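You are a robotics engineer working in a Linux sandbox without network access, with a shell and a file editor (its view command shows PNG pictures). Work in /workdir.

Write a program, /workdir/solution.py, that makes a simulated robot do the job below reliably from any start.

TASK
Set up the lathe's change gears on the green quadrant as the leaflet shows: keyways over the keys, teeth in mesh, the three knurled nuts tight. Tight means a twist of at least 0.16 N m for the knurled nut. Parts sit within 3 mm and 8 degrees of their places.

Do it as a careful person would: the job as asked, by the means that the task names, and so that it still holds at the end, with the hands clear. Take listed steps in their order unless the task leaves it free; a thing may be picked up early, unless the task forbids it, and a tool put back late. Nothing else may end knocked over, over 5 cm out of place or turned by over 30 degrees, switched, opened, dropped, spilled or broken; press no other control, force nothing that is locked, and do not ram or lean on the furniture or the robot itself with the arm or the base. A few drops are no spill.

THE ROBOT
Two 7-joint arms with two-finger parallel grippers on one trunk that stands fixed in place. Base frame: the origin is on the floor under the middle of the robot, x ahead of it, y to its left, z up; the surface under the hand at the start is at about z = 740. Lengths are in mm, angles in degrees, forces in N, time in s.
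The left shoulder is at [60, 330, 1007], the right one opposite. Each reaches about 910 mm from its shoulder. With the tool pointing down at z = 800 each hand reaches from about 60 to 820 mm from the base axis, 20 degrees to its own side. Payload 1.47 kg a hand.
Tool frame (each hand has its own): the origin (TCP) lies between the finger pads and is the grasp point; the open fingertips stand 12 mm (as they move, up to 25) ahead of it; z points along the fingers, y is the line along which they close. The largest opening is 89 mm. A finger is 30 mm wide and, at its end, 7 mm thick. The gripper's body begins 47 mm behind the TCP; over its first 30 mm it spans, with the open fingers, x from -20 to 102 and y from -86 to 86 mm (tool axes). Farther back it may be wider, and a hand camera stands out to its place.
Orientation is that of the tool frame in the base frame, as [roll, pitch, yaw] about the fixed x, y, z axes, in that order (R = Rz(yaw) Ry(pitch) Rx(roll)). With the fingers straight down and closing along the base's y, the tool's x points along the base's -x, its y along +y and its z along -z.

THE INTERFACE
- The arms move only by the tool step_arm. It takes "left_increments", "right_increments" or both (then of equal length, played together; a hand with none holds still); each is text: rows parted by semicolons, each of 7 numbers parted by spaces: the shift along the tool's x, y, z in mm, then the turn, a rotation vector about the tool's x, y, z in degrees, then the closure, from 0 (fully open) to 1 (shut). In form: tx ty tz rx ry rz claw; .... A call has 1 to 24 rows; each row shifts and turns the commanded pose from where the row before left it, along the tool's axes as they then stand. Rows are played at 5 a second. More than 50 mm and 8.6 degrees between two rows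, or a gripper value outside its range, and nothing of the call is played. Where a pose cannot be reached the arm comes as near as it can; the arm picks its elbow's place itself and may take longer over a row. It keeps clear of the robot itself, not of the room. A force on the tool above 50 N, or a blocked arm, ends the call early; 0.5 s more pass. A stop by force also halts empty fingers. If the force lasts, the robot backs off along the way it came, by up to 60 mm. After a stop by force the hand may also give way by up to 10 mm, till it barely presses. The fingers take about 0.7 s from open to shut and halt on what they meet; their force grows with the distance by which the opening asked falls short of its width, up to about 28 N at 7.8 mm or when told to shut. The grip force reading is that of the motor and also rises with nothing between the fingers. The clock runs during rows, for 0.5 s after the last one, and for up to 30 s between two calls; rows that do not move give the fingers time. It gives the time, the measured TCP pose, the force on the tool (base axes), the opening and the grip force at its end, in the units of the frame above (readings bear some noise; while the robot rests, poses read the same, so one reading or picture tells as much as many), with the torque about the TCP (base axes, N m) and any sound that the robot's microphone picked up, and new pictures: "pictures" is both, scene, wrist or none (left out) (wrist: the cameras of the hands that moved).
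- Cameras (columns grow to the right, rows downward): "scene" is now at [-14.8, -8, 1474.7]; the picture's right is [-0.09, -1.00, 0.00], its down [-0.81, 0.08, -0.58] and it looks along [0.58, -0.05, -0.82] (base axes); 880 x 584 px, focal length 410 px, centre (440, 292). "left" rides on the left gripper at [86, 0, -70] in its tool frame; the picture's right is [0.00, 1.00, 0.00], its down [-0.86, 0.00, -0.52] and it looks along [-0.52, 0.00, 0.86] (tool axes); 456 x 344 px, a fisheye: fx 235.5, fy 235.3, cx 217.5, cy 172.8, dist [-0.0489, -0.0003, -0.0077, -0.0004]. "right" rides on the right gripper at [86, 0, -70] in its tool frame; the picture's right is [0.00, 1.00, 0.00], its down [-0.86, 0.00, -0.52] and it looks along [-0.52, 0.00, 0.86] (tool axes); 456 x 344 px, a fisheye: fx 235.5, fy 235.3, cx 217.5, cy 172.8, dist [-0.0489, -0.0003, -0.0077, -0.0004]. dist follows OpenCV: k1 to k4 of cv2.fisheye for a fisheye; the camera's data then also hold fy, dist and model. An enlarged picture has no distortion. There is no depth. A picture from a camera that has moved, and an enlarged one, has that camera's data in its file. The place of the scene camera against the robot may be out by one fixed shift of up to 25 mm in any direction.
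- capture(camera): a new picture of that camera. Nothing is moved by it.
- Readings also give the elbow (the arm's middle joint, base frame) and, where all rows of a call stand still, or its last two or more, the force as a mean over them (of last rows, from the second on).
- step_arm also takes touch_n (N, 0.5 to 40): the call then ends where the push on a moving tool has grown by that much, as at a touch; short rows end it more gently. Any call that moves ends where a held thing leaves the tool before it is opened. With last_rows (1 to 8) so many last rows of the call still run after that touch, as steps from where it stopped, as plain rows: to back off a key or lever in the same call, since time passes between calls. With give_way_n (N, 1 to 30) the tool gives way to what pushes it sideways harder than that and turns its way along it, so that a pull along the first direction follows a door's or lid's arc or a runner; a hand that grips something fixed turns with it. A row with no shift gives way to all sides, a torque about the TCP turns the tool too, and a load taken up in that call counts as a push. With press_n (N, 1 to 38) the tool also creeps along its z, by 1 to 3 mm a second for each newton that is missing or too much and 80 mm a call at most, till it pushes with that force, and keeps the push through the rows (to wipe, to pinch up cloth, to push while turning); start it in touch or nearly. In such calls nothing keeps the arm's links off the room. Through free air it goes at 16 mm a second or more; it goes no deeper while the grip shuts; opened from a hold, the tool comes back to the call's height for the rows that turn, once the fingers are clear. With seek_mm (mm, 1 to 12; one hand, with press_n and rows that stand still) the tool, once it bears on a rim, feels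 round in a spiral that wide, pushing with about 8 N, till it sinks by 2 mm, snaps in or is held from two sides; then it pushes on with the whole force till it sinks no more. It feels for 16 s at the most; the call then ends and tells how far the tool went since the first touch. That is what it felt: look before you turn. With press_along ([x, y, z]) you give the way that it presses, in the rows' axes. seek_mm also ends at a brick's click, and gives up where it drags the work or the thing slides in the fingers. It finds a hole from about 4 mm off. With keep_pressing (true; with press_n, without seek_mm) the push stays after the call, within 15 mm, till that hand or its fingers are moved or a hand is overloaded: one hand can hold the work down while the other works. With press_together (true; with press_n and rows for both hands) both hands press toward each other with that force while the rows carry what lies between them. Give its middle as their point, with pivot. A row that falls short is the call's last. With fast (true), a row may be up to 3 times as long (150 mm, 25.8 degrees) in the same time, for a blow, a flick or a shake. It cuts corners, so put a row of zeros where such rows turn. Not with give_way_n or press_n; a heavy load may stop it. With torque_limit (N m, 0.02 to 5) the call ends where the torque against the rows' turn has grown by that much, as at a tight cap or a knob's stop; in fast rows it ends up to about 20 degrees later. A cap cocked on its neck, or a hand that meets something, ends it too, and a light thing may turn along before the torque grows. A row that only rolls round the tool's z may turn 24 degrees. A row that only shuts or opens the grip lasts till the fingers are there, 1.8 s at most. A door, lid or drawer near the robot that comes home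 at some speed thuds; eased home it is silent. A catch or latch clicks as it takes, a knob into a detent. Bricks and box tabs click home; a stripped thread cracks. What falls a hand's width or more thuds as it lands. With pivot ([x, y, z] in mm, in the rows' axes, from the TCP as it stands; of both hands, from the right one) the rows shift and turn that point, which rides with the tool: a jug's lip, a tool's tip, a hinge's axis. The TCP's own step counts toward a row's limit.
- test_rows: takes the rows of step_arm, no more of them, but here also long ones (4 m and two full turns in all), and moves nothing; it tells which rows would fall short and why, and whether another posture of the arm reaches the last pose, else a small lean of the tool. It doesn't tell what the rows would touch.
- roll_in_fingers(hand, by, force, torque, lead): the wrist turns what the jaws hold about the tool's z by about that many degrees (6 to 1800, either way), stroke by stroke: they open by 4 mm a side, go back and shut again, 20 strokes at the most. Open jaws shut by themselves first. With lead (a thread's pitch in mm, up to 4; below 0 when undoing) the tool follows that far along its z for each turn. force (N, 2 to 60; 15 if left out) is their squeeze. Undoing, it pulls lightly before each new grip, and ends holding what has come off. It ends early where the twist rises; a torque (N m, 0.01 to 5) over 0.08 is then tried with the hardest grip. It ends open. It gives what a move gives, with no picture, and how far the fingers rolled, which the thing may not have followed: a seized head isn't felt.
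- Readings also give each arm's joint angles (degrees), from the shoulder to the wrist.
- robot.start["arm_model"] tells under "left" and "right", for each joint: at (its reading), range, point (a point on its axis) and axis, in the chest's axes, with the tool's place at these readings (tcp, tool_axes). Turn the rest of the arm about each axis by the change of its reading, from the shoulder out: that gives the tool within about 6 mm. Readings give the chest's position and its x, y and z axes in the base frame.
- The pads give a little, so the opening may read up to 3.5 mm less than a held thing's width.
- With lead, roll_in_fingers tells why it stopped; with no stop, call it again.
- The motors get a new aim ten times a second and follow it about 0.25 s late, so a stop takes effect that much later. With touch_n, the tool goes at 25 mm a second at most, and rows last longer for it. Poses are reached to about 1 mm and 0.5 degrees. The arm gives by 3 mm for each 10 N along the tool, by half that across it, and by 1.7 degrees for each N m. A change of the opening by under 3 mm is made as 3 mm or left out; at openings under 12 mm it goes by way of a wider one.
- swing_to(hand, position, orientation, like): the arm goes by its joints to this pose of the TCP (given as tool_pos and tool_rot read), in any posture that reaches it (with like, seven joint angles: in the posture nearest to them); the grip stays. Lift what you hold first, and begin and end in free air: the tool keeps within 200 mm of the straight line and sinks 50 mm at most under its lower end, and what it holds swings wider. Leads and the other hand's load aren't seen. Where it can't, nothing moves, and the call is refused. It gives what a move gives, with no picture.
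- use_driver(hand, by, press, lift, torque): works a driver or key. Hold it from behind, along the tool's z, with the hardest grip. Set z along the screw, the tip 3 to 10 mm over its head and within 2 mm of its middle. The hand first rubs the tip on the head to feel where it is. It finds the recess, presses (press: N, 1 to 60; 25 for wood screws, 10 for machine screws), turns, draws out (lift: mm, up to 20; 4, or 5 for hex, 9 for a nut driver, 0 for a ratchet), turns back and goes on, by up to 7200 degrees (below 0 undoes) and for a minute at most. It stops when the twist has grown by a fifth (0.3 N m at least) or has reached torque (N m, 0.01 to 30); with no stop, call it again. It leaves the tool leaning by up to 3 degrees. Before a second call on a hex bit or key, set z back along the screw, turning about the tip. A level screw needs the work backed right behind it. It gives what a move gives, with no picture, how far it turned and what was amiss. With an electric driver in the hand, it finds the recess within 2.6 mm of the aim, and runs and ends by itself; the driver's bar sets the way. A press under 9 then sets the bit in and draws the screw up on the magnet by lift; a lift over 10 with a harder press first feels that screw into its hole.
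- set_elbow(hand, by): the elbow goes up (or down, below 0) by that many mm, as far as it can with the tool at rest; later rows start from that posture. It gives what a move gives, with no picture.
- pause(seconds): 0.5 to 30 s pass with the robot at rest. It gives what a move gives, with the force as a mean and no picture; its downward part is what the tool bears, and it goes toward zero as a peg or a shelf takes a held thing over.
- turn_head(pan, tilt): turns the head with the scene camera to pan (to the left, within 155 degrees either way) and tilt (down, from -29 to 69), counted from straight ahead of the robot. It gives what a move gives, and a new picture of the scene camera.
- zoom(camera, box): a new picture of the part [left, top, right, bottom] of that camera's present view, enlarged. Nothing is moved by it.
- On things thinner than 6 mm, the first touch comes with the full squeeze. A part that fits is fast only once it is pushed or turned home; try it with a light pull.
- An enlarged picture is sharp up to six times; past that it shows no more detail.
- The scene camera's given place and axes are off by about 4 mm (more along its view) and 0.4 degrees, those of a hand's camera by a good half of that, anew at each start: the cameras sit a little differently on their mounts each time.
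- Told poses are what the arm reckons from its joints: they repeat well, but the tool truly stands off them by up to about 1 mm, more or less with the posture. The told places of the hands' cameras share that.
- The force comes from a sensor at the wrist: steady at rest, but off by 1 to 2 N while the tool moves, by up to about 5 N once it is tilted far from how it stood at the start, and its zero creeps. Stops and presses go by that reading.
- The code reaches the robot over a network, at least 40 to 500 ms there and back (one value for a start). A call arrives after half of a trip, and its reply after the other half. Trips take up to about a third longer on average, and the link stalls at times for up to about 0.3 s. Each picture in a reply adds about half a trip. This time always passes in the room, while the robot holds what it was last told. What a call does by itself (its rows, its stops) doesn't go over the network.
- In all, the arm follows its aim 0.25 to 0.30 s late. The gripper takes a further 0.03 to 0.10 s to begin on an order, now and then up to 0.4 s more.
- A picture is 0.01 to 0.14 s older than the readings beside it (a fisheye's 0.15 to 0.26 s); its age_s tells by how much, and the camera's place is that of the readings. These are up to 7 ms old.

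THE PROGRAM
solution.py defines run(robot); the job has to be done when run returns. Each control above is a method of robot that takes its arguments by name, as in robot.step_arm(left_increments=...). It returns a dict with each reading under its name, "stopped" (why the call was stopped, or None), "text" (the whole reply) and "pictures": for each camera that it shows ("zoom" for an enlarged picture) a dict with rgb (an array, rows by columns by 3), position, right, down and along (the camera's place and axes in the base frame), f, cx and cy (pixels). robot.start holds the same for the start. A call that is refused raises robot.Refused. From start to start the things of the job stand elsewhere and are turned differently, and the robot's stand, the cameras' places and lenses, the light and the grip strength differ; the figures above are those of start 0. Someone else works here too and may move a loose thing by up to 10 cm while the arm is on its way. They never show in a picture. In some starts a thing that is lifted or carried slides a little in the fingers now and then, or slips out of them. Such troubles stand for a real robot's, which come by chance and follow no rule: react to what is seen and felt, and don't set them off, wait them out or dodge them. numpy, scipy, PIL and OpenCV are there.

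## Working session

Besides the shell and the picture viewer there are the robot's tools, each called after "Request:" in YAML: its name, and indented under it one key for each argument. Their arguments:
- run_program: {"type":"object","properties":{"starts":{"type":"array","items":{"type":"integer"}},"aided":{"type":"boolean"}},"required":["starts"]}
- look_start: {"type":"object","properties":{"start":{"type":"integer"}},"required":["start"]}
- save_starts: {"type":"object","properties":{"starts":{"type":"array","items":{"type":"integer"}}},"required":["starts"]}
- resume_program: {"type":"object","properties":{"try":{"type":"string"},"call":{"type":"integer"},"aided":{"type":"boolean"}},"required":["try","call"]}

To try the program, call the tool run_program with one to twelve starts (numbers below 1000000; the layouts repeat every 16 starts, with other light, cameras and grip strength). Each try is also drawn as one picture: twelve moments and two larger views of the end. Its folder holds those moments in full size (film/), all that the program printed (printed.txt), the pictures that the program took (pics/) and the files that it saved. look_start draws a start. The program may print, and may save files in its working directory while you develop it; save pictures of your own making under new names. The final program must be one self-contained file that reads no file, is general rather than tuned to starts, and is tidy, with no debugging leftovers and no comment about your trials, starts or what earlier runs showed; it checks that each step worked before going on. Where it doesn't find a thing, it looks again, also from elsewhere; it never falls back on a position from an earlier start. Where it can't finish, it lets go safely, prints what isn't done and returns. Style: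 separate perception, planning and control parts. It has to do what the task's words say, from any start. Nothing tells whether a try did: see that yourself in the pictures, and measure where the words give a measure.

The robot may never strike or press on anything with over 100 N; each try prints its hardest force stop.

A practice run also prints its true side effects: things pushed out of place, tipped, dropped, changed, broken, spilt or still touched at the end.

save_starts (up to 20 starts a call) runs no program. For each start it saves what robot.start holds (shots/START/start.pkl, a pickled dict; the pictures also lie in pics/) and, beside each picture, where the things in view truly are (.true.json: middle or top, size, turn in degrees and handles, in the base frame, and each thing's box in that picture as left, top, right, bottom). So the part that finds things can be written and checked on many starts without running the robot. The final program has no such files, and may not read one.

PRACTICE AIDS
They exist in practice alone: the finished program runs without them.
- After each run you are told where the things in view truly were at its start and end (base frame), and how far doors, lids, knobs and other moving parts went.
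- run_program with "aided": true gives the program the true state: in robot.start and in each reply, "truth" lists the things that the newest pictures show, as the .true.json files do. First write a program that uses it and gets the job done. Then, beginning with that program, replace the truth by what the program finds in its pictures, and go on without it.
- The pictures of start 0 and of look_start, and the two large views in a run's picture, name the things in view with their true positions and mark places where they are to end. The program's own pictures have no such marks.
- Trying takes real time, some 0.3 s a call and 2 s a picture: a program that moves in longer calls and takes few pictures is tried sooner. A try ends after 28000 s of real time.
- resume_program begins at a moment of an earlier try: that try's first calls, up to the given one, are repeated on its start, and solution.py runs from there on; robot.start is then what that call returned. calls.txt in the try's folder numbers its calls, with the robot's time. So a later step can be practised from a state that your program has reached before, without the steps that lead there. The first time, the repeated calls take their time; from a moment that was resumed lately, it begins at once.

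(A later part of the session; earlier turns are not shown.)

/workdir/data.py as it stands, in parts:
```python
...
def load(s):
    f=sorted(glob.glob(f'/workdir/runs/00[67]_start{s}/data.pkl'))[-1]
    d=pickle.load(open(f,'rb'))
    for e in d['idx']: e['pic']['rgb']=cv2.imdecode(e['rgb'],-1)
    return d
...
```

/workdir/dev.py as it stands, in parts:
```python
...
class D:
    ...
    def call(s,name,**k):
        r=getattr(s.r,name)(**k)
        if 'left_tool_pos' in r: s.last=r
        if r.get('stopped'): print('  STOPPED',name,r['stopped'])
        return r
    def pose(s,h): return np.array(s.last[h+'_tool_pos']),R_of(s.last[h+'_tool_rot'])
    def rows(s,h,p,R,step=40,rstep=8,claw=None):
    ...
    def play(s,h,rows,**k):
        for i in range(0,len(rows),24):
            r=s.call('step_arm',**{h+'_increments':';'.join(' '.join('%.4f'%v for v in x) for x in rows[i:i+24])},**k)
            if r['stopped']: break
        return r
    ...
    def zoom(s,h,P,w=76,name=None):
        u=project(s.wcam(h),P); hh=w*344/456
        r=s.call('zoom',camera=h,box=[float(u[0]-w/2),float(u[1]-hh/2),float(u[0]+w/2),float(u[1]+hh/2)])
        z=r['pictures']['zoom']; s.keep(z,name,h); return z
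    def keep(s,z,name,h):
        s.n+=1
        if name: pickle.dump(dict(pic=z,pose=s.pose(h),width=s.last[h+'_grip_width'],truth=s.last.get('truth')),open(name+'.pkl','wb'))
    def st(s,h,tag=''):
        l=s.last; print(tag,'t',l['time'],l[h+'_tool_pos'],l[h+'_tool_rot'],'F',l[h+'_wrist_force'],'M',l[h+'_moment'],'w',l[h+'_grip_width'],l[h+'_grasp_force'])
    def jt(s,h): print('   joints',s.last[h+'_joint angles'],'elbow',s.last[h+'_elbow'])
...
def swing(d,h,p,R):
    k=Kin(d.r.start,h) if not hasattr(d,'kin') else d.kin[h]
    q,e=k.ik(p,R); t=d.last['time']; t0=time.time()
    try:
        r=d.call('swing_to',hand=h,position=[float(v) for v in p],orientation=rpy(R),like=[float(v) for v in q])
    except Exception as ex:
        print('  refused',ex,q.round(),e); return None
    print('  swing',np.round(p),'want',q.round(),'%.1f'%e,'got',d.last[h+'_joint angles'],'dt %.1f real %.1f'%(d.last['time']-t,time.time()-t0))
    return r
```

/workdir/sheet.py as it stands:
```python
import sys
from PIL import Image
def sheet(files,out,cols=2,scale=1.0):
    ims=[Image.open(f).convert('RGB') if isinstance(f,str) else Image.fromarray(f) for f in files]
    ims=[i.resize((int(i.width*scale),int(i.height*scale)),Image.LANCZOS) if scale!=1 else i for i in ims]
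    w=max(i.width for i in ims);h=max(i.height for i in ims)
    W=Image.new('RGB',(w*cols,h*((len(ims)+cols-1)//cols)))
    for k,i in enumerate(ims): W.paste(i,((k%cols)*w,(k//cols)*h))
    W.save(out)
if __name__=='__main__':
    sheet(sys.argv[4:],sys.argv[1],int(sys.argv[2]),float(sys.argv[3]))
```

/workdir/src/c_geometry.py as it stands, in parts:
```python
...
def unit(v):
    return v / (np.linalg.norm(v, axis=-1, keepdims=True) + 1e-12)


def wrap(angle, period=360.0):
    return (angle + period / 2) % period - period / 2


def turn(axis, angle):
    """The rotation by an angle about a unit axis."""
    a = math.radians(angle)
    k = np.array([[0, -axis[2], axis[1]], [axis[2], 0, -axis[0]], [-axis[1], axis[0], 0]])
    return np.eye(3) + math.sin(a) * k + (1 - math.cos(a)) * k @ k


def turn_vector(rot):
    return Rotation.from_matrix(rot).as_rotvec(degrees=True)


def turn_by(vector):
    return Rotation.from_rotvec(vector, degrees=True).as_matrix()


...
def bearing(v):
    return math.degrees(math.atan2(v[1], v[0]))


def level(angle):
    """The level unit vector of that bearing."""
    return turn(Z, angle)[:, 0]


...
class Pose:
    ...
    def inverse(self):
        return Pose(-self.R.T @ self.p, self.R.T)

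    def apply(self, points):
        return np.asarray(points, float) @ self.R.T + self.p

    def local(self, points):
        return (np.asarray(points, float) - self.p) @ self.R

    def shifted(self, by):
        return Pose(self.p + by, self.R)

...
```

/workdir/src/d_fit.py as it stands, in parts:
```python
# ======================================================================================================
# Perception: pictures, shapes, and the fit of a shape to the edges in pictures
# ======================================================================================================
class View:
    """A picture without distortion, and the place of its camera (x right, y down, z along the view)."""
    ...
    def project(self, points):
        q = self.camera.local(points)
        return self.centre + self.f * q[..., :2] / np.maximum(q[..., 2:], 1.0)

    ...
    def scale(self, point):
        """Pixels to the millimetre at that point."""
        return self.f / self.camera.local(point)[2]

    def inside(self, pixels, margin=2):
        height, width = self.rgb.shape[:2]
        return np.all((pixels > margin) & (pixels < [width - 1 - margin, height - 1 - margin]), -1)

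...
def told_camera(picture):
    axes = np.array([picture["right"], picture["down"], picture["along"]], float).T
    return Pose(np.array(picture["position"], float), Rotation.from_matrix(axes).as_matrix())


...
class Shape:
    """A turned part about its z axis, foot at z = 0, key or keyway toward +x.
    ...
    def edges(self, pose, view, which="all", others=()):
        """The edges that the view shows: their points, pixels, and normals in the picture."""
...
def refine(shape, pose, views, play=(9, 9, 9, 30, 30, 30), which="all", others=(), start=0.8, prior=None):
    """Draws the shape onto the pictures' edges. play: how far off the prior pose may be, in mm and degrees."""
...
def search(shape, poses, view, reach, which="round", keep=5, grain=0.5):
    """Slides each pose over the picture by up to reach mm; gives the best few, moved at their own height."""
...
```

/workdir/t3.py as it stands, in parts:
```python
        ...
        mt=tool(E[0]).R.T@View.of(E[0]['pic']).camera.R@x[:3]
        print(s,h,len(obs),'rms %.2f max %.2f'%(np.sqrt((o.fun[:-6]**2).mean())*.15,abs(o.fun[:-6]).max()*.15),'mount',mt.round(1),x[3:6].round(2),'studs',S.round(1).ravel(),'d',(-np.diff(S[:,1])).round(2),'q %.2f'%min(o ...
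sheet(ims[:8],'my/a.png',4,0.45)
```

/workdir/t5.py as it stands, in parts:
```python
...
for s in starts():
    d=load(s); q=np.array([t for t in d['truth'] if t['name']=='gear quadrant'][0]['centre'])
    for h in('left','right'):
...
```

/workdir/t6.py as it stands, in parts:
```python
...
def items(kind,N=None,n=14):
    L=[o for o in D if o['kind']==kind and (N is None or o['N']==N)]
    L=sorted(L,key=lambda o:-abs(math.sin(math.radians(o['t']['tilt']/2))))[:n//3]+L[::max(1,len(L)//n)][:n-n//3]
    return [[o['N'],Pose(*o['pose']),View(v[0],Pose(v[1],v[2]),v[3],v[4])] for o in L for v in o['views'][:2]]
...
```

```bash
cd /workdir; cat > src/e_shapes.py <<'E'


def mirrored(lines):
    return [[(x, side * y, z) for x, y, z in line] for line in lines for side in (1, -1)]


def keyed_ring(solids, rings=(), teeth=()):
    bore = [(9.0, 10), (8.15, 9.15), (9.0, 0), (8.15, 0.85)]
    keyway = [line for z in (0, 10) for line in mirrored([[(8.6, 2.3, z), (10.5, 2.3, z)], [(10.5, 0, z), (10.5, 2.3, z)]])]
    return Shape(solids, bore + list(rings), keyway + list(teeth), smooth=not teeth)


def gear_shape(n):
    """A gear of module 2; one tooth stands a quarter turn on from the keyway."""
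    tooth = np.array(mirrored([[(n - 2.3, 1.25, 0), (n + 2, 0.05, 0.5)], [(n - 2.3, 1.25, 10), (n + 2, 0.05, 9.5)]]))
    teeth = [line for k in range(n) for line in tooth @ turn(Z, 90 + 360 * k / n).T]
    return keyed_ring([(n + 0.5, 8.15, 1.2, 8.8), (n - 2.8, 9.0, 0, 10)], teeth=teeth)


STUD = Shape([(5, 0, 0, 24.5), (4, 0, 25.2, 33.1), (2.9, 0, 33.9, 34)], [(2.9, 34), (5, 24.5), (4, 25.3)])
BUSH = Shape([(11, 5.15, 0, 3), (8, 5.15, 3, 22.6), (7.25, 5.15, 22.6, 24)],
             [(11, 0), (11, 3), (8, 3), (8, 22.6), (7.25, 24), (5.15, 24), (6.15, 0)],
             mirrored([[(10.2, 2, 3), (10.2, 2, 19.9)], [(7.75, 2, 3), (7.75, 2, 19.9)], [(10.2, 2, 19.9), (10.2, 0.35, 23)],
                       [(7.75, 2, 19.9), (10.2, 2, 19.9)], [(8, 0.35, 23), (10.2, 0.35, 23)]]),
             [((8.9, 0, 11.4), (1.3, 2, 8.5))])
NUT = Shape([(9.6, 4.5, 0, 5), (12.45, 4.5, 5, 15)], [(12.45, 15), (4.5, 15), (12.45, 5), (9.6, 5), (9.6, 0), (4.9, 0)])
COLLAR = keyed_ring([(12.5, 9.0, 0, 10), (12, 8.15, 0.85, 9.15)], [(12.5, 10), (12.5, 0)])
E
cat > src/h_chain.py <<'E'


# ======================================================================================================
# Planning: what the arms reach
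# ======================================================================================================

def pointing_down(heading, lean=0.0):
    """The tool's axes with the camera toward that bearing; a lean above 0 raises the camera."""
    return turn(Z, heading) @ np.diag([1.0, -1.0, -1.0]) @ turn(Y, lean)


class Chain:
    """An arm's joints, with the elbow kept above the line from shoulder to wrist."""
    WRIST = 247.0
    FREE = [0, 1, 3, 4, 5, 6]

    def __init__(self, start, side):
        model = start["arm_model"][side]
        chest = Pose(np.array(start["chest position"]), Rotation.from_matrix(np.array(start["chest axes"]).T).as_matrix())
        self.at, self.range = np.array(model["at"]), np.array(model["range"])
        self.points, self.axes = chest.apply(model["point"]), unit(np.array(model["axis"]) @ chest.R.T)
        self.tool = chest @ Pose(np.array(model["tcp"]), Rotation.from_matrix(np.array(model["tool_axes"]).T).as_matrix())

    def forward(self, joints):
        """The tool's pose, and each joint's point and axis."""
        rot, shift, points, axes = np.eye(3), np.zeros(3), [], []
        for point, axis, angle in zip(self.points, self.axes, joints - self.at):
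            points.append(rot @ point + shift)
            axes.append(rot @ axis)
            step = turn(axis, angle)
            shift, rot = shift + rot @ (point - step @ point), rot @ step
        return Pose(shift, rot) @ self.tool, np.array(points), np.array(axes)

    def solve(self, pose, near=None):
        """The joint angles for this pose, or None."""
        if near is None:
            out = pose.p - self.WRIST * pose.axis - self.points[0]
            joints = np.array([bearing(out) * self.axes[0, 2], 10, 0, 100, 0, 70, 0])
            tool, _, axes = self.forward(joints)
            joints[6] = bearing([tool.R[:, 0] @ pose.R[:, 0], np.cross(tool.R[:, 0], pose.R[:, 0]) @ axes[6]])
        else:
            joints = np.array(near, float)
        for _ in range(30):
            tool, points, axes = self.forward(joints)
            miss = np.r_[pose.p - tool.p, 200 * np.radians(turn_vector(pose.R @ tool.R.T))]
            if np.linalg.norm(miss) < 0.5:
                if near is None:
                    joints[6] = wrap(joints[6])
                return joints
            slopes = np.r_[np.cross(axes, tool.p - points).T, 200 * axes.T][:, self.FREE]
            step = np.degrees(np.linalg.solve(slopes.T @ slopes + 25 * np.eye(6), slopes.T @ miss))
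            joints[self.FREE] += step / max(1, abs(step).max() / 20)
        return None
E
cat > tr.py <<'E'
import sys
for f in 'a_head c_geometry d_fit e_shapes h_chain'.split(): exec(open('/workdir/src/%s.py'%f).read())
import pickle
np.set_printoptions(precision=2,suppress=True,linewidth=200)
GE={n:gear_shape(n) for n in (16,20,24,27)}
FING=lambda w: np.interp(w,[0,18,31,44,62,88.8],[24,24.9,24.7,23.5,20.5,12.2])
class Arm:
    def __init__(s,robot,side):
        s.robot,s.side=robot,side; s.chain=Chain(robot.start,side); s.last=robot.start; s.aim=s.pose; s.closure=max(0,1-s.width/88.8) if s.width<80 else 0
        s.lens=pickle.load(open('/workdir/shots/0/start.pkl','rb'))['pictures'][side] if side not in robot.start['pictures'] else robot.start['pictures'][side]
        s.mount=Pose(np.array([86,0,-70.]),Rotation.from_matrix(np.array([[0,1,0],[-.8565,0,-.5163],[-.5163,0,.8565]]).T).as_matrix()); s.fix=Pose(np.zeros(3))
    @property
    def pose(s): return Pose(np.array(s.last[s.side+'_tool_pos']),Rotation.from_euler('xyz',s.last[s.side+'_tool_rot'],degrees=True).as_matrix())
    @property
    def width(s): return s.last[s.side+'_grip_width']
    def st(s,tag):
        l=s.last;h=s.side; print('  ',tag,'t',l['time'],'aim',s.aim.p,'p',l[h+'_tool_pos'],'F',l[h+'_wrist_force'],'M',l[h+'_moment'],'w',l[h+'_grip_width'],l[h+'_grasp_force'],l['stopped'] or '',flush=True)
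    def call(s,name,**k):
        r=getattr(s.robot,name)(**k); s.last=r; return r
    def play(s,rows,**k):
        for i in range(0,len(rows),24):
            r=s.call('step_arm',**{s.side+'_increments':';'.join(' '.join('%.4f'%v for v in x) for x in rows[i:i+24])},**k)
            if r['stopped']: break
        return r
    def move(s,*stops,step=30,rest=1,**k):
        rows=[];at=s.aim; first=at
        for to in stops:
            rv=turn_vector(at.R.T@to.R); n=max(1,math.ceil(max(np.linalg.norm(to.p-at.p)/step,np.linalg.norm(rv)/8)))
            rows+=[[*((at.R@turn_by(rv*i/n)).T@(to.p-at.p)/n),*(rv/n),s.closure] for i in range(n)]; at=to
        r=s.play(rows+[[0]*6+[s.closure]]*rest,**k); s.aim=at
        if r['stopped']:
            u=unit(at.p-first.p); s.aim=Pose(first.p+u*(u@(s.pose.p-first.p)),at.R) if 'touch_n' in k else s.pose
            print('   STOP',r['stopped'])
        return r
    def grip(s,w):
        s.closure=min(1,max(0,1-w/88.8)); return s.play([[0]*6+[s.closure]])
    def swing(s,pose):
        q=s.chain.solve(pose)
        s.call('swing_to',hand=s.side,position=[float(v) for v in pose.p],orientation=[float(v) for v in Rotation.from_matrix(pose.R).as_euler('xyz',degrees=True)],like=[float(v) for v in q]); s.aim=pose
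        s.play([[0]*6+[s.closure]])
    def look(s,P,span):
        q=(s.pose@s.mount@s.fix).local(P); r=math.hypot(*q[:2]); t=math.atan2(r,q[2]); L=s.lens
        u=np.array([L['cx'],L['cy']])+L['f']*t*(1+L['dist'][0]*t*t)*q[:2]/r; w=max(38,L['f']*span/np.linalg.norm(q)); h=w*344/456
        r=s.robot.zoom(camera=s.side,box=[float(v) for v in(u[0]-w,u[1]-h,u[0]+w,u[1]+h)]); p=r['pictures']['zoom']; s.truth=r.get('truth')
        v=View.of(p,told_camera(p)@s.fix); v.tool=told_camera(p)@s.mount.inverse()
        return v
def draw(shape,pose,view,im=None,k=2,col=(255,0,255)):
    if im is None: im=cv2.resize(view.rgb,None,fx=k,fy=k,interpolation=cv2.INTER_CUBIC)
    for u in shape.edges(pose,view)[1]: cv2.circle(im,tuple(np.rint((u+.5)*k-.5).astype(int)),1,col,-1)
    return im
def save(name,im): cv2.imwrite(name+'.png',im[...,::-1])
def calibrate(a,q):
    obs=[]
    for hd,off,z in ((180,[20,0],845),(270,[20,0],845),(90,[20,0],845),(180,[20,0],950)) if a.side=='right' else ((180,[0,0],845),(270,[20,30],845),(90,[20,-30],845),(180,[0,0],950)):
        R=pointing_down(hd); a.swing(Pose(np.r_[q[:2],z]-R@[*off,0],R)); v=a.look(np.r_[q[:2],790],60)
        for dy in (43.25,0,-44.25):
            g=np.array([q[0],q[1]+dy,800])
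            if not v.inside(v.project(g),25): continue
            f=refine(STUD,search(STUD,[Pose(g-34*Z)],v,9,keep=1,grain=0.35)[0],[v],(5,5,.01,.1,.1,.1),which='round',start=0.6)
            if f.quality>0.3: obs.append((v,dy,v.project(f.pose.p+34*Z)))
    def res(x):
        r=[]
        for v,dy,u in obs:
            cam=v.camera@Pose(x[:3],turn_by(x[3:6])); P=np.r_[x[6:8],800]+dy*level(90+x[8]); qq=cam.local(P); r+=list((v.centre+v.f*qq[:2]/qq[2]-u)/v.scale(P)/0.15)
        return np.r_[r,x[:3]/3,x[3:6]/0.3]
    o=optimize.least_squares(res,np.r_[np.zeros(6),q[:2],0],loss='soft_l1'); x=o.x; a.fix=Pose(x[:3],turn_by(x[3:6]))
    print('cal',a.side,len(obs),x,'max %.2f'%(abs(o.fun[:-6]).max()*.15))
    a.studs=[np.r_[x[6:8],766]+dy*level(90+x[8]) for dy in(43.25,0,-44.25)]
E
cat > solution.py <<'E'
import sys; exec(open('/workdir/tr.py').read())
def run(robot):
    sys.stdout=open('log.txt','w',buffering=1)
    T=robot.start['truth']; q=np.array([t for t in T if t['name']=='gear quadrant'][0]['centre'])
    A={h:Arm(robot,h) for h in('left','right')}
    def park(a): a.swing(Pose(np.array([400,370 if a.side=='left' else -370,1060.]),pointing_down(270 if a.side=='left' else 90)))
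    for a in A.values(): park(a)
    n=[0]
    def put(a,t,shape,stud,z,heading,gz,wopen,hd):
        n[0]+=1; tag='%02d'%n[0]; print(tag,t['name'],t['centre'])
        c=np.array(t['centre']); p=Pose(np.r_[c[:2],t['foot_top_z'][0]],turn(Z,t['yaw']-90))
        R=pointing_down(hd if hd is not None else p.heading); wide=2*(shape.radius if shape is not BUSH else 8)
        a.grip(88); a.swing(Pose(np.r_[c[:2],850],R))
        a.move(Pose(p.p+Z*(shape.height+48),R)); v=a.look(c,shape.radius+9)
        f=refine(shape,search(shape,[p],v,4,'all',1)[0],[v],(5,5,.01,.01,.01,4 if shape is not NUT else .01)); save(tag+'a',draw(shape,f.pose,v)); print('   seen',f.pose.p-p.p,'hd %.1f q %.2f'%(wrap(f.pose.heading-p.heading),f.quality))
        p=f.pose; a.grip(wide+wopen); g=Pose(p.p+Z*(gz+FING(wide)),R); a.move(g,step=15); a.st('down'); a.grip(0); a.st('shut')
        held=g.inverse()@p; a.move(g.shifted(Z*(812-p.p[2])),step=15); a.st('up')
        def inhand(k):
            v=a.look((a.pose@held).apply(shape.middle),shape.radius+7); 
            v.screens=[(v.tool@Pose(np.array([0,sg*(a.width/2+7),FING(a.width)-30])),np.array([15.5,6.5,30.5])) for sg in(1,-1)]
            f=refine(shape,v.tool@held,[v],(2,2,1,3,3,5 if shape is not NUT else .01)); h=v.tool.inverse()@f.pose; save(tag+k,draw(shape,f.pose,v))
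            print('   held',h.p-held.p,turn_vector(h.R@held.R.T),'q %.2f'%f.quality); return h
        held=inhand('b')
        if shape is NUT: held=Pose(held.p,np.diag([1.,-1,-1]))
        goal=Pose(np.r_[a.studs[stud][:2],812],turn(Z,heading)); tool=goal@held.inverse()
        if abs(wrap(tool.heading-a.aim.heading))>40: a.move(a.aim.shifted(Z*60)); a.swing(tool.shifted(Z*60))
        a.move(tool,step=25); held2=inhand('c')
        v=a.look(a.studs[stud]+30*Z,14); f=refine(STUD,Pose(a.studs[stud]),[v],(3,3,.01,.01,.01,.01)); save(tag+'d',draw(STUD,f.pose,v)); print('   stud',f.pose.p-a.studs[stud],'q %.2f'%f.quality)
        a.st('above')
        if shape is not NUT:
            a.move(tool.shifted(Z*(z-812-2)),step=5,touch_n=6); a.st('in'); print('   short by %.2f'%((a.pose@held).p[2]-z))
            a.play([[0]*6+[1]]*3); a.st('rest')
        else:
            r=a.move(tool.shifted(Z*(z-812-2)),step=3,touch_n=4); a.st('in'); print('   short by %.2f'%((a.pose@held).p[2]-z))
            for k in range(3):
                r=a.call('roll_in_fingers',hand=a.side,by=1800,force=15,torque=0.25,lead=1.25); a.aim=a.pose; a.st('rolled'); print(r['text'][:400].replace('\n',' | ')); print({k:v for k,v in r.items() if not k.startswith(('left','right','chest','text','truth'))})
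                if r['stopped']: break
        a.grip(wide+9); a.st('open'); a.move(Pose(np.r_[a.aim.p[:2],850],a.aim.R),step=20); a.grip(88)
        v=a.look(np.r_[q[:2],785],65); save(tag+'e',v.rgb)
        for u in a.truth:
            if abs(u['centre'][0]-q[0])<6 and abs(u['centre'][1]-a.studs[stud][1])<6 and u['name']==t['name']: print('   truth',u['centre'],u['yaw'],u['tilt'],u['foot_top_z'])
    N=lambda s:[t for t in T if t['name'].startswith(s)]
    L,Rr=A['left'],A['right']
    calibrate(Rr,q); Rr.swing(Pose(np.array([q[0]+60,q[1]-140,860]),pointing_down(180,45))); save('leaf',Rr.look(np.array([q[0]+180,q[1]-130,790]),55).rgb); park(Rr); calibrate(L,q)
    B=N('keyed')
    put(L,B[0],BUSH,0,766,180,8,16,None); put(L,B[1],BUSH,1,766,180,8,16,None); park(L); put(Rr,B[2],BUSH,2,766,180,8,16,None)
    put(Rr,N('small')[0],GE[16],0,769,180,2,10,90); put(Rr,N('spacer')[1],COLLAR,2,769,180,2,10,90); park(Rr)
    put(L,N('large')[0],GE[27],1,769,180,2,10,270); put(L,N('spacer')[0],COLLAR,0,779,180,2,10,270); put(L,N('white')[0],GE[20],1,779,180,2,10,270); park(L)
    put(Rr,N('blue')[0],GE[24],2,779,180,2,10,90)
    for k,t in enumerate(N('knurled')): put(Rr,t,NUT,k,791,180,7,10,180)
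    park(Rr)
E
python -c "exec(open('tr.py').read()); print(pointing_down(180)); print(pointing_down(180,30))"
```

```text
[[-1.  0.  0.]
 [ 0.  1.  0.]
 [ 0.  0. -1.]]
[[-0.87  0.   -0.5 ]
 [ 0.    1.    0.  ]
 [ 0.5   0.   -0.87]]
```

Request:
run_program:
  starts: [0]
  aided: true

```text
start 0: the program crashed; ended at 32 s after 16 calls; force stops 0; side effects: none; picture: runs/008_start0/film.png
truly, at the start (base frame, mm): keyed bush middle [438.0, 228.0, 752.0], turned 135.0 degrees; keyed bush middle [452.0, 145.0, 752.0], turned -102.0 degrees; keyed bush middle [432.0, -101.0, 752.0], turned 70.0 degrees; small steel gear middle [610.0, -145.0, 766.0], turned -90.0 degrees; large iron gear middle [605.0, 185.0, 766.0], turned -90.0 degrees; white nylon gear middle [610.0, 95.0, 766.0], turned -90.0 degrees; blue nylon gear middle [605.0, -225.0, 766.0], turned -90.0 degrees; spacer collar middle [627.0, 15.0, 766.0], turned -90.0 degrees; spacer collar middle [627.0, -55.0, 766.0], turned -90.0 degrees; knurled nut middle [474.0, -218.0, 761.0], turned -35.0 degrees; knurled nut middle [633.0, -98.0, 761.0], turned 9.0 degrees; knurled nut middle [554.0, -288.0, 747.0], turned -103.0 degrees; orange t-shirt middle [534.0, -422.0, 777.0], its own corners (two of the hem, then the upper outer ends) [[462.0, -421.0, 741.0], [533.0, -408.0, 742.0], [586.0, -511.0, 741.0], [485.0, -348.0, 742.0]], the middle of its top edge [623.0, -433.0, 745.0], 18% lying open; gear quadrant middle [540.0, -20.0, 777.0], turned -90.0 degrees; change gears kit board middle [565.0, -20.0, 752.0], turned -90.0 degrees; gear train leaflet middle [792.0, -15.0, 873.0], turned -93.0 degrees
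truly, at the end (base frame, mm): keyed bush middle [438.0, 228.0, 752.0], turned 135.0 degrees; keyed bush middle [452.0, 145.0, 752.0], turned -102.0 degrees; keyed bush middle [432.0, -101.0, 752.0], turned 70.0 degrees; small steel gear middle [610.0, -145.0, 766.0], turned -90.0 degrees; large iron gear middle [605.0, 185.0, 766.0], turned -90.0 degrees; white nylon gear middle [610.0, 95.0, 766.0], turned -90.0 degrees; blue nylon gear middle [605.0, -225.0, 766.0], turned -90.0 degrees; spacer collar middle [627.0, 15.0, 766.0], turned -90.0 degrees; spacer collar middle [627.0, -55.0, 766.0], turned -90.0 degrees; knurled nut middle [474.0, -218.0, 761.0], turned -35.0 degrees; knurled nut middle [633.0, -98.0, 761.0], turned 9.0 degrees; knurled nut middle [554.0, -288.0, 747.0], turned -103.0 degrees; gear quadrant middle [540.0, -20.0, 777.0], turned -90.0 degrees; change gears kit board middle [565.0, -20.0, 752.0], turned -90.0 degrees; gear train leaflet middle [792.0, -15.0, 873.0], turned -93.0 degrees; orange t-shirt middle [534.0, -422.0, 777.0], its own corners (two of the hem, then the upper outer ends) [[462.0, -421.0, 741.0], [533.0, -408.0, 742.0], [586.0, -511.0, 741.0], [485.0, -348.0, 742.0]], the middle of its top edge [623.0, -433.0, 745.0], 18% lying open
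Traceback (most recent call last):
  File "solution.py", line 44, in run
    calibrate(Rr,q); Rr.swing(Pose(np.array([q[0]+60,q[1]-140,860]),pointing_down(180,45))); save('leaf',Rr.look(np.array([q[0]+180,q[1]-130,790]),55).rgb); park(Rr); calibrate(L,q)
                     ~~~~~~~~^^^^^^^^^^^^^^^^^^^^^^^^^^^^^^^^^^^^^^^^^^^^^^^^^^^^^^^^^^^^^^
  File "<string>", line 39, in swing
TypeError: 'NoneType' object is not iterable
```

```bash
cd /workdir; sed -i 's/Pose(np.array(\[q\[0\]+60,q\[1\]-140,860\]),pointing_down(180,45))/Pose(np.array([q[0]+110,q[1]-130,830]),pointing_down(180,-25))/; s/np.array(\[q\[0\]+180,q\[1\]-130,790\]),55/np.array([q[0]+190,q[1]-130,785]),60/' solution.py; grep -n leaf solution.py; cat runs/008_start0/log.txt
```

```text
44:    calibrate(Rr,q); Rr.swing(Pose(np.array([q[0]+110,q[1]-130,830]),pointing_down(180,-25))); save('leaf',Rr.look(np.array([q[0]+190,q[1]-130,785]),60).rgb); park(Rr); calibrate(L,q)
cal right 12 [ -2.28   0.17   3.03  -0.19   0.29   0.19 540.4  -19.61  -0.29] max 0.14
```

Request:
run_program:
  starts: [0]
  aided: true

```text
start 0: the program ran to its end; ended at 679 s after 278 calls; force stops 1, the hardest at 76 N; side effects: none; picture: runs/009_start0/film.png
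truly, at the start (base frame, mm): keyed bush middle [438.0, 228.0, 752.0], turned 135.0 degrees; keyed bush middle [452.0, 145.0, 752.0], turned -102.0 degrees; keyed bush middle [432.0, -101.0, 752.0], turned 70.0 degrees; small steel gear middle [610.0, -145.0, 766.0], turned -90.0 degrees; large iron gear middle [605.0, 185.0, 766.0], turned -90.0 degrees; white nylon gear middle [610.0, 95.0, 766.0], turned -90.0 degrees; blue nylon gear middle [605.0, -225.0, 766.0], turned -90.0 degrees; spacer collar middle [627.0, 15.0, 766.0], turned -90.0 degrees; spacer collar middle [627.0, -55.0, 766.0], turned -90.0 degrees; knurled nut middle [474.0, -218.0, 761.0], turned -35.0 degrees; knurled nut middle [633.0, -98.0, 761.0], turned 9.0 degrees; knurled nut middle [554.0, -288.0, 747.0], turned -103.0 degrees; orange t-shirt middle [534.0, -422.0, 777.0], its own corners (two of the hem, then the upper outer ends) [[462.0, -421.0, 741.0], [533.0, -408.0, 742.0], [586.0, -511.0, 741.0], [485.0, -348.0, 742.0]], the middle of its top edge [623.0, -433.0, 745.0], 18% lying open; gear quadrant middle [540.0, -20.0, 777.0], turned -90.0 degrees; change gears kit board middle [565.0, -20.0, 752.0], turned -90.0 degrees; gear train leaflet middle [792.0, -15.0, 873.0], turned -93.0 degrees
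truly, at the end (base frame, mm): keyed bush middle [541.0, 23.0, 780.0], turned -80.0 degrees; keyed bush middle [413.0, 183.0, 752.0], turned -99.0 degrees; keyed bush middle [541.0, -64.0, 780.0], turned -92.0 degrees; small steel gear middle [541.0, 23.0, 787.0], turned -85.0 degrees; large iron gear middle [540.0, -20.0, 773.0], turned -90.0 degrees; white nylon gear middle [542.0, -20.0, 783.0], turned -88.0 degrees; blue nylon gear middle [543.0, -68.0, 800.0], turned 46.0 degrees; spacer collar middle [480.0, 19.0, 759.0], turned 124.0 degrees; spacer collar middle [541.0, -64.0, 790.0], turned -92.0 degrees; knurled nut middle [540.0, 23.0, 800.0], turned 149.0 degrees; knurled nut middle [540.0, -20.0, 800.0], turned 125.0 degrees; knurled nut middle [583.0, -344.0, 752.0], turned -68.0 degrees; orange t-shirt middle [534.0, -422.0, 777.0], its own corners (two of the hem, then the upper outer ends) [[462.0, -421.0, 741.0], [533.0, -408.0, 742.0], [586.0, -511.0, 741.0], [485.0, -347.0, 742.0]], the middle of its top edge [623.0, -433.0, 745.0], 18% lying open
```

```bash
cd /workdir; cut -c1-230 runs/009_start0/log.txt | grep -v '^   down\|^   above\|^   open\|^   rest' | head -150
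```

```text
cal right 12 [ -1.51   0.16   3.03  -0.17  -0.     0.01 540.4  -19.89  -0.22] max 0.10
cal left 12 [  0.96  -1.42   3.    -0.21   0.03  -0.07 539.94 -20.98  -0.07] max 0.29
01 keyed bush [438.0, 228.0, 752.0]
   seen [-0.37 -1.03 -0.  ] hd -0.3 q 0.79
   shut t 74.4 aim [437.63 226.97 772.8 ] p [437.8, 226.8, 772.9] F [0.1, -0.6, 0.1] M [0.08, 0.01, 0.0] w 16.1 27.6 
   up t 76.4 aim [437.63 226.97 844.8 ] p [437.5, 227.1, 844.9] F [-0.3, -0.4, 0.1] M [0.06, -0.05, -0.01] w 16.1 28.5 
   held [-0.31 -0.13  0.54] [ 0.08 -0.1  -0.39] q 0.47
   held [-0.19  0.04  0.25] [-0.21  0.21  0.36] q 0.49
   stud [ 0.74 -0.03  0.  ] q 0.59
   STOP stopped in row 11 (left hand): the force on the tool changed by as much as was asked; the commanded pose now lies on the row's line, as far along as the tool got
   in t 89.9 aim [539.73  22.35 800.7 ] p [540.6, 23.2, 800.7] F [0.9, 0.5, 1.1] M [0.03, 0.0, 0.0] w 16.1 28.2 stopped in row 11 (left hand): the force on the tool changed by as much as was asked; the commanded pose now lies on t
   short by 1.36
   truth [539.0, 23.0, 780.0] -90.0 0 [768.0, 792.0]
02 keyed bush [452.0, 145.0, 752.0]
   seen [-0.38 -4.16  0.  ] hd -1.3 q 0.06
   shut t 106.2 aim [451.62 140.84 772.8 ] p [453.0, 138.6, 778.1] F [-1.4, -1.1, 10.2] M [0.0, -0.09, -0.01] w 0.0 22.3 
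   STOP stopped in row 3 (left hand): the held thing left the tool; the commanded pose is now the measured one
   up t 107.3 aim [451.6 140.6 805.7] p [451.6, 140.6, 805.7] F [-0.5, -0.3, 0.3] M [0.05, -0.06, 0.0] w 0.0 20.2 stopped in row 3 (left hand): the held thing left the tool; the commanded pose is now the measured one
   held [-0.28  0.39 -0.14] [0.33 0.31 0.8 ] q 0.39
   held [-0.03 -0.37 -0.01] [-0.21 -0.32 -0.48] q 0.16
   stud [ 0.45 -0.26  0.  ] q 0.67
   STOP stopped in row 7 (left hand): the force on the tool changed by as much as was asked; the commanded pose now lies on the row's line, as far along as the tool got
   in t 113.4 aim [539.5  -21.58 823.7 ] p [540.0, -22.1, 823.7] F [0.2, 0.5, 1.1] M [-0.01, 0.05, 0.0] w 0.0 20.8 stopped in row 7 (left hand): the force on the tool changed by as much as was asked; the commanded pose now lies on
   short by 25.04
03 keyed bush [432.0, -101.0, 752.0]
   seen [ 0.49  0.27 -0.  ] hd 0.3 q 0.76
   shut t 136.1 aim [ 432.49 -100.73  772.8 ] p [432.5, -101.2, 772.8] F [0.2, 0.0, 0.2] M [0.01, 0.03, -0.01] w 16.1 27.5 
   up t 138.1 aim [ 432.49 -100.73  844.8 ] p [432.4, -101.0, 844.5] F [0.4, -0.1, -0.6] M [0.02, 0.04, 0.0] w 16.1 27.7 
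   held [-1.01  0.26  1.13] [-0.1  -0.66 -0.06] q 0.72
   held [-0.08 -0.02  0.1 ] [ 0.08  0.05 -0.01] q 0.75
   stud [ 0.41 -0.07  0.  ] q 0.60
   STOP stopped in row 11 (right hand): the force on the tool changed by as much as was asked; the commanded pose now lies on the row's line, as far along as the tool got
   in t 151.6 aim [539.61 -64.33 800.6 ] p [539.9, -64.6, 800.6] F [0.2, -0.3, -0.2] M [0.04, 0.03, 0.0] w 16.1 28.2 stopped in row 11 (right hand): the force on the tool changed by as much as was asked; the commanded pose now lie
   short by 0.66
   truth [540.0, -64.0, 780.0] -90.0 0 [768.0, 792.0]
04 small steel gear [610.0, -145.0, 766.0]
   seen [ 0.62  0.37 -0.  ] hd -0.3 q 0.70
   shut t 169.1 aim [ 610.62 -144.63  787.24] p [610.4, -144.6, 787.2] F [0.8, -0.3, 0.1] M [0.04, 0.11, 0.0] w 36.0 27.9 
   up t 170.9 aim [ 610.62 -144.63  838.24] p [611.0, -145.1, 838.0] F [0.2, 0.1, -0.5] M [-0.01, 0.03, -0.01] w 36.0 27.2 
   held [0.12 0.13 0.03] [0.31 0.2  0.06] q 0.73
   held [-0.17 -0.    0.2 ] [-0.02  0.04 -0.03] q 0.73
   stud [-0.49 -0.44  0.  ] q 0.41
   STOP stopped in row 6 (right hand): the force on the tool changed by as much as was asked; the commanded pose now lies on the row's line, as far along as the tool got
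   in t 176.9 aim [540.29  23.34 817.1 ] p [540.9, 23.5, 817.1] F [0.4, -0.1, -0.2] M [0.04, 0.06, 0.0] w 36.0 27.8 stopped in row 6 (right hand): the force on the tool changed by as much as was asked; the commanded pose now lies 
   short by 21.83
   truth [540.0, 22.0, 795.0] -89.0 0 [790.0, 801.0]
05 spacer collar [627.0, -55.0, 766.0]
   seen [0.42 0.4  0.  ] hd 0.1 q 0.71
   shut t 192.3 aim [627.42 -54.6  787.79] p [627.2, -54.9, 788.0] F [0.2, 0.1, 0.1] M [-0.01, 0.02, 0.0] w 25.1 27.7 
   up t 194.1 aim [627.42 -54.6  838.79] p [627.4, -54.7, 839.0] F [0.4, -0.2, -0.3] M [0.04, 0.06, 0.0] w 25.1 27.5 
   held [ 0.84  0.25 -0.23] [0.27 0.32 0.37] q 0.80
   held [-0.07 -0.03  0.13] [0.04 0.06 0.13] q 0.82
   stud [ 0.17 -0.46  0.  ] q 0.42
   STOP stopped in row 7 (right hand): the force on the tool changed by as much as was asked; the commanded pose now lies on the row's line, as far along as the tool got
   in t 199.5 aim [539.86 -64.83 814.7 ] p [539.9, -64.3, 814.7] F [0.2, -0.2, -0.5] M [0.02, 0.04, 0.0] w 25.1 28.1 stopped in row 7 (right hand): the force on the tool changed by as much as was asked; the commanded pose now lies
   short by 19.14
   truth [540.0, -65.0, 791.0] -90.0 0 [786.0, 797.0]
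06 large iron gear [605.0, 185.0, 766.0]
   seen [-0.18 -0.79  0.  ] hd -0.2 q 0.62
   shut t 218.9 aim [604.82 184.21 784.17] p [604.4, 184.4, 784.6] F [-0.3, -0.1, 0.0] M [0.01, -0.04, 0.0] w 58.0 28.0 
   up t 220.7 aim [604.82 184.21 835.17] p [604.3, 184.0, 835.7] F [-0.1, -0.2, -1.3] M [0.04, -0.02, 0.0] w 58.0 28.5 
   held [-0.14  0.03  0.6 ] [-0.79 -0.1  -0.05] q 0.65
   held [-0.07 -0.02  0.06] [-0.02 -0.05  0.01] q 0.65
   stud [-0.38  0.04  0.  ] q 0.15
   in t 227.8 aim [539.64 -21.09 790.76] p [539.0, -21.3, 791.2] F [-0.1, 0.0, 0.1] M [0.02, 0.02, 0.01] w 58.0 27.7 
   short by -1.56
   truth [539.0, -21.0, 773.0] -90.0 0 [768.0, 778.0]
07 spacer collar [627.0, 15.0, 766.0]
   seen [-0.04 -0.84  0.  ] hd -0.0 q 0.65
   shut t 243.8 aim [626.96  14.16 787.79] p [627.0, 13.9, 787.6] F [0.1, 0.2, 0.1] M [-0.02, 0.0, 0.01] w 25.1 27.7 
   up t 245.6 aim [626.96  14.16 838.79] p [626.6, 14.4, 838.5] F [-0.1, -0.3, -0.2] M [0.06, -0.02, 0.0] w 25.1 28.1 
   held [ 0.12 -0.17  0.06] [-0.16  0.41  0.28] q 0.80
   held [ 0.13  0.03 -0.15] [-0.01  0.06 -0.07] q 0.79
   stud [-0.31  1.06  0.  ] q 0.33
   STOP stopped in row 4 (left hand): the force on the tool changed by as much as was asked; the commanded pose now lies on the row's line, as far along as the tool got
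   in t 250.6 aim [539.74  22.19 826.7 ] p [540.1, 21.9, 826.7] F [-0.1, -0.6, 0.8] M [0.11, -0.02, 0.0] w 25.1 27.9 stopped in row 4 (left hand): the force on the tool changed by as much as was asked; the commanded pose now lies 
   short by 20.85
   truth [540.0, 23.0, 805.0] -90.0 1 [800.0, 810.0]
08 white nylon gear [610.0, 95.0, 766.0]
   seen [-0.17 -0.65  0.  ] hd -0.3 q 0.69
   shut t 266.6 aim [609.83  94.35 786.5 ] p [609.4, 94.8, 786.9] F [0.0, -0.3, -0.1] M [0.05, 0.0, 0.0] w 44.0 28.0 
   up t 268.4 aim [609.83  94.35 837.5 ] p [609.8, 94.6, 837.7] F [0.1, 0.1, -0.3] M [0.0, 0.01, 0.01] w 44.0 27.9 
   held [ 0.46 -0.02  0.64] [-0.19  0.08 -0.21] q 0.64
   held [0.36 0.02 2.04] [-0.01  0.23 -2.39] q 0.64
   stud [ 0.12  0.38 -0.  ] q 0.31
   STOP stopped in row 8 (left hand): the force on the tool changed by as much as was asked; the commanded pose now lies on the row's line, as far along as the tool got
   in t 274.7 aim [539.83 -20.56 806.3 ] p [540.1, -20.5, 806.3] F [-0.4, -0.1, 0.9] M [0.06, -0.02, -0.01] w 44.0 27.5 stopped in row 8 (left hand): the force on the tool changed by as much as was asked; the commanded pose now li
   short by 1.16
   truth [540.0, -20.0, 783.0] -88.0 0 [778.0, 788.0]
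09 blue nylon gear [605.0, -225.0, 766.0]
   seen [ 0.3   0.26 -0.  ] hd -0.3 q 0.66
   shut t 296.2 aim [ 605.3  -224.74  785.17] p [605.3, -224.4, 785.4] F [0.4, -0.1, 0.0] M [0.02, 0.06, -0.01] w 52.1 28.0 
   up t 297.9 aim [ 605.3  -224.74  836.17] p [605.2, -224.7, 836.3] F [0.3, -0.1, -0.5] M [0.01, 0.05, -0.01] w 52.1 27.8 
   held [-0.13  0.17  0.2 ] [0.04 0.06 0.04] q 0.69
   held [ 0.   -0.02  0.02] [-0.01 -0.04 -0.  ] q 0.70
   stud [-0.44  0.92 -0.  ] q 0.11
   STOP stopped in row 5 (right hand): the force on the tool changed by as much as was asked; the commanded pose now lies on the row's line, as far along as the tool got
   in t 303.7 aim [540.04 -63.98 820.3 ] p [540.1, -63.7, 820.3] F [0.6, 0.1, 0.0] M [-0.03, 0.07, -0.01] w 52.1 27.8 stopped in row 5 (right hand): the force on the tool changed by as much as was asked; the commanded pose now lie
   short by 16.94
   truth [540.0, -64.0, 801.0] -90.0 0 [796.0, 806.0]
10 knurled nut [474.0, -218.0, 761.0]
   seen [ 0.23  0.19 -0.  ] hd -0.0 q 0.49
   shut t 320.7 aim [ 474.23 -217.81  785.79] p [473.8, -217.8, 785.6] F [0.2, 0.4, -0.2] M [-0.03, 0.02, 0.0] w 24.8 27.6 
   up t 322.5 aim [ 474.23 -217.81  843.79] p [474.2, -217.7, 844.0] F [0.2, -0.1, -0.8] M [0.03, 0.04, 0.0] w 24.8 28.0 
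   held [0.36 0.25 0.15] [-0.29  0.9  -0.  ] q 0.54
   held [-0.01 -0.1   0.11] [-0.28  0.9   0.  ] q 0.55
   stud [ 0.04  0.09 -0.  ] q 0.34
   STOP stopped in row 6 (right hand): the force on the tool changed by as much as was asked; the commanded pose now lies on the row's line, as far along as the tool got
   in t 328.9 aim [540.93  23.11 832.4 ] p [541.2, 23.2, 832.4] F [0.2, 0.1, -0.6] M [-0.01, -0.02, 0.0] w 24.5 27.8 stopped in row 6 (right hand): the force on the tool changed by as much as was asked; the commanded pose now lies
   short by 9.46
   rolled t 392.3 aim [540.8  23.2 827.8] p [540.8, 23.2, 827.8] F [0.6, 0.1, -0.4] M [0.0, 0.08, -0.01] w 37.5 0.0 
time: 392.3 | left_tool_pos: [399.9, 370.1, 1059.9] | left_tool_rot: [-180.0, 0.0, -89.9] | left_wrist_force: [0.0, -0.2, -0.1] | left_mean force: [0.18, -0.26, -0.09] | left_moment: [0.04, -0.01, 0.0] | left_grip_width: 88.0 | le
{'stopped': None, 'time': 392.3, 'head pan, tilt': [-5.3, 54.6], 'fingers rolled': 1210.0, 'strokes': 7, 'pictures': {}}
   rolled t 452.3 aim [540.6  23.1 825.3] p [540.6, 23.1, 825.3] F [0.4, 0.1, -0.4] M [0.0, 0.07, -0.01] w 37.5 0.1 
time: 452.3 | left_tool_pos: [399.9, 370.2, 1059.9] | left_tool_rot: [-180.0, 0.0, -89.9] | left_wrist_force: [0.1, -0.2, -0.3] | left_mean force: [0.29, -0.18, -0.15] | left_moment: [0.04, 0.01, 0.0] | left_grip_width: 88.0 | lef
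{'stopped': None, 'time': 452.3, 'head pan, tilt': [-5.3, 54.6], 'fingers rolled': 920.0, 'strokes': 6, 'pictures': {}}
   rolled t 485.1 aim [540.4  23.5 824. ] p [540.4, 23.5, 824.0] F [0.7, 0.3, -0.1] M [-0.03, 0.09, -0.01] w 37.5 0.1 the twist at the wrist rose to the torque asked for
time: 485.1 | left_tool_pos: [399.9, 370.1, 1059.9] | left_tool_rot: [-180.0, 0.0, -90.0] | left_wrist_force: [0.3, -0.2, -0.2] | left_mean force: [0.21, -0.37, -0.02] | left_moment: [0.03, 0.04, 0.0] | left_grip_width: 88.0 | lef
{'stopped': 'the twist at the wrist rose to the torque asked for', 'time': 485.1, 'head pan, tilt': [-5.3, 54.6], 'fingers rolled': 183.0, 'strokes': 4, 'pictures': {}}
   truth [540.0, 24.0, 800.0] 149.0 0 [792.0, 807.0]
11 knurled nut [633.0, -98.0, 761.0]
   seen [ 0.22  0.41 -0.  ] hd -0.0 q 0.49
   shut t 502.8 aim [633.22 -97.59 785.79] p [632.9, -97.9, 785.7] F [0.9, 0.1, 0.0] M [0.0, 0.1, -0.02] w 24.5 27.5 
   up t 504.6 aim [633.22 -97.59 843.79] p [633.2, -97.5, 844.1] F [0.6, 0.1, -0.9] M [0.0, 0.09, -0.02] w 24.5 27.4 
   held [0.4  0.16 0.26] [0.4  0.42 0.  ] q 0.53
   held [-0.15 -0.05  0.22] [0.49 0.66 0.  ] q 0.55
   stud [0.86 0.47 0.  ] q 0.47
   STOP stopped in row 6 (right hand): the force on the tool changed by as much as was asked; the commanded pose now lies on the row's line, as far along as the tool got
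   in t 510.2 aim [540.8  -20.04 831.1 ] p [540.8, -20.1, 831.1] F [0.4, -0.1, -0.2] M [0.02, 0.05, -0.01] w 24.5 27.5 stopped in row 6 (right hand): the force on the tool changed by as much as was asked; the commanded pose now li
   short by 8.04
   rolled t 573.1 aim [541.1 -20.2 828.2] p [541.1, -20.2, 828.2] F [0.4, 0.3, 0.1] M [0.0, 0.06, -0.02] w 37.5 0.0 
time: 573.1 | left_tool_pos: [399.9, 370.1, 1059.9] | left_tool_rot: [-180.0, 0.0, -90.0] | left_wrist_force: [-0.4, -0.7, -0.2] | left_mean force: [-0.45, -0.5, -0.24] | left_moment: [0.11, -0.07, 0.01] | left_grip_width: 88.0 | 
{'stopped': None, 'time': 573.1, 'head pan, tilt': [-5.3, 54.6], 'fingers rolled': 1210.0, 'strokes': 7, 'pictures': {}}
   rolled t 640.8 aim [540.8 -20.4 828.4] p [540.8, -20.4, 828.4] F [0.3, 0.1, -0.1] M [-0.01, 0.03, -0.01] w 37.2 0.0 the twist at the wrist rose to the torque asked for
time: 640.8 | left_tool_pos: [399.9, 370.1, 1059.9] | left_tool_rot: [-180.0, 0.0, -89.9] | left_wrist_force: [0.3, 0.1, -0.2] | left_mean force: [0.19, -0.07, -0.04] | left_moment: [0.0, 0.03, 0.01] | left_grip_width: 88.0 | left
{'stopped': 'the twist at the wrist rose to the torque asked for', 'time': 640.8, 'head pan, tilt': [-5.3, 54.6], 'fingers rolled': 819.0, 'strokes': 7, 'pictures': {}}
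   truth [540.0, -20.0, 800.0] 125.0 0 [792.0, 807.0]
12 knurled nut [554.0, -288.0, 747.0]
   seen [ 0.01  0.18 -0.  ] hd -0.0 q 0.54
   shut t 659.1 aim [ 554.01 -287.82  771.79] p [552.3, -286.7, 770.7] F [0.4, -0.6, 0.8] M [0.03, 0.0, -0.02] w 0.0 22.3 stopped in row 1 (right hand): the force on the tool passed its limit at 76 N (the readings are from after t
   up t 661.2 aim [ 554.01 -287.82  843.79] p [552.8, -287.1, 842.5] F [0.1, 0.0, -0.3] M [0.0, 0.01, -0.02] w 0.0 22.6 
   held [-1.06 -0.03 -0.19] [-0.    0.28  0.  ] q 0.19
   held [-1.04 -0.17 -0.12] [-0.   -0.74 -0.  ] q 0.18
   stud [-0.22  0.45 -0.  ] q 0.10
   STOP stopped in row 6 (right hand): the force on the tool changed by as much as was asked; the commanded pose now lies on the row's line, as far along as the tool got
   in t 667.5 aim [539.17 -64.1  830.3 ] p [537.8, -63.0, 830.3] F [0.3, 0.0, 0.1] M [0.01, 0.05, -0.02] w 0.0 22.7 stopped in row 6 (right hand): the force on the tool changed by as much as was asked; the commanded pose now lies 
   short by 7.69
   rolled t 669.8 aim [537.8 -63.  830.3] p [537.8, -63.0, 830.3] F [0.4, -0.1, 0.0] M [0.02, 0.05, -0.01] w 0.0 23.1 the jaws are shut, and hold nothing
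time: 669.8 | left_tool_pos: [399.9, 370.2, 1059.9] | left_tool_rot: [-180.0, 0.0, -89.9] | left_wrist_force: [0.1, -0.2, 0.0] | left_mean force: [0.25, -0.11, 0.12] | left_moment: [0.03, 0.01, 0.0] | left_grip_width: 88.0 | left_
{'stopped': 'the jaws are shut, and hold nothing', 'time': 669.8, 'head pan, tilt': [-5.3, 54.6], 'stops so far': '1, the hardest at 76 N', 'fingers rolled': 0.0, 'strokes': 0, 'pictures': {}}
```

```bash
cd /workdir/runs/009_start0; python ../../sheet.py ../../my/a.png 4 0.42 01b.png 01d.png 04b.png 04c.png 04d.png 05c.png 10c.png 06c.png; python ../../sheet.py ../../my/b.png 3 1 04e.png 05e.png leaf.png; grep -n "touch_n" calls.txt | cut -c1-60 | head -5; grep -A3 "^12" log.txt | cut -c1-200
```

```text
12 knurled nut [554.0, -288.0, 747.0]
   seen [ 0.01  0.18 -0.  ] hd -0.0 q 0.54
   down t 657.6 aim [ 554.01 -287.82  771.79] p [554.2, -285.3, 777.6] F [-4.3, 2.0, 11.1] M [0.3, 0.19, 0.04] w 36.0 1.6 
   shut t 659.1 aim [ 554.01 -287.82  771.79] p [552.3, -286.7, 770.7] F [0.4, -0.6, 0.8] M [0.03, 0.0, -0.02] w 0.0 22.3 stopped in row 1 (right hand): the force on the tool passed its limit at 76 N 
```

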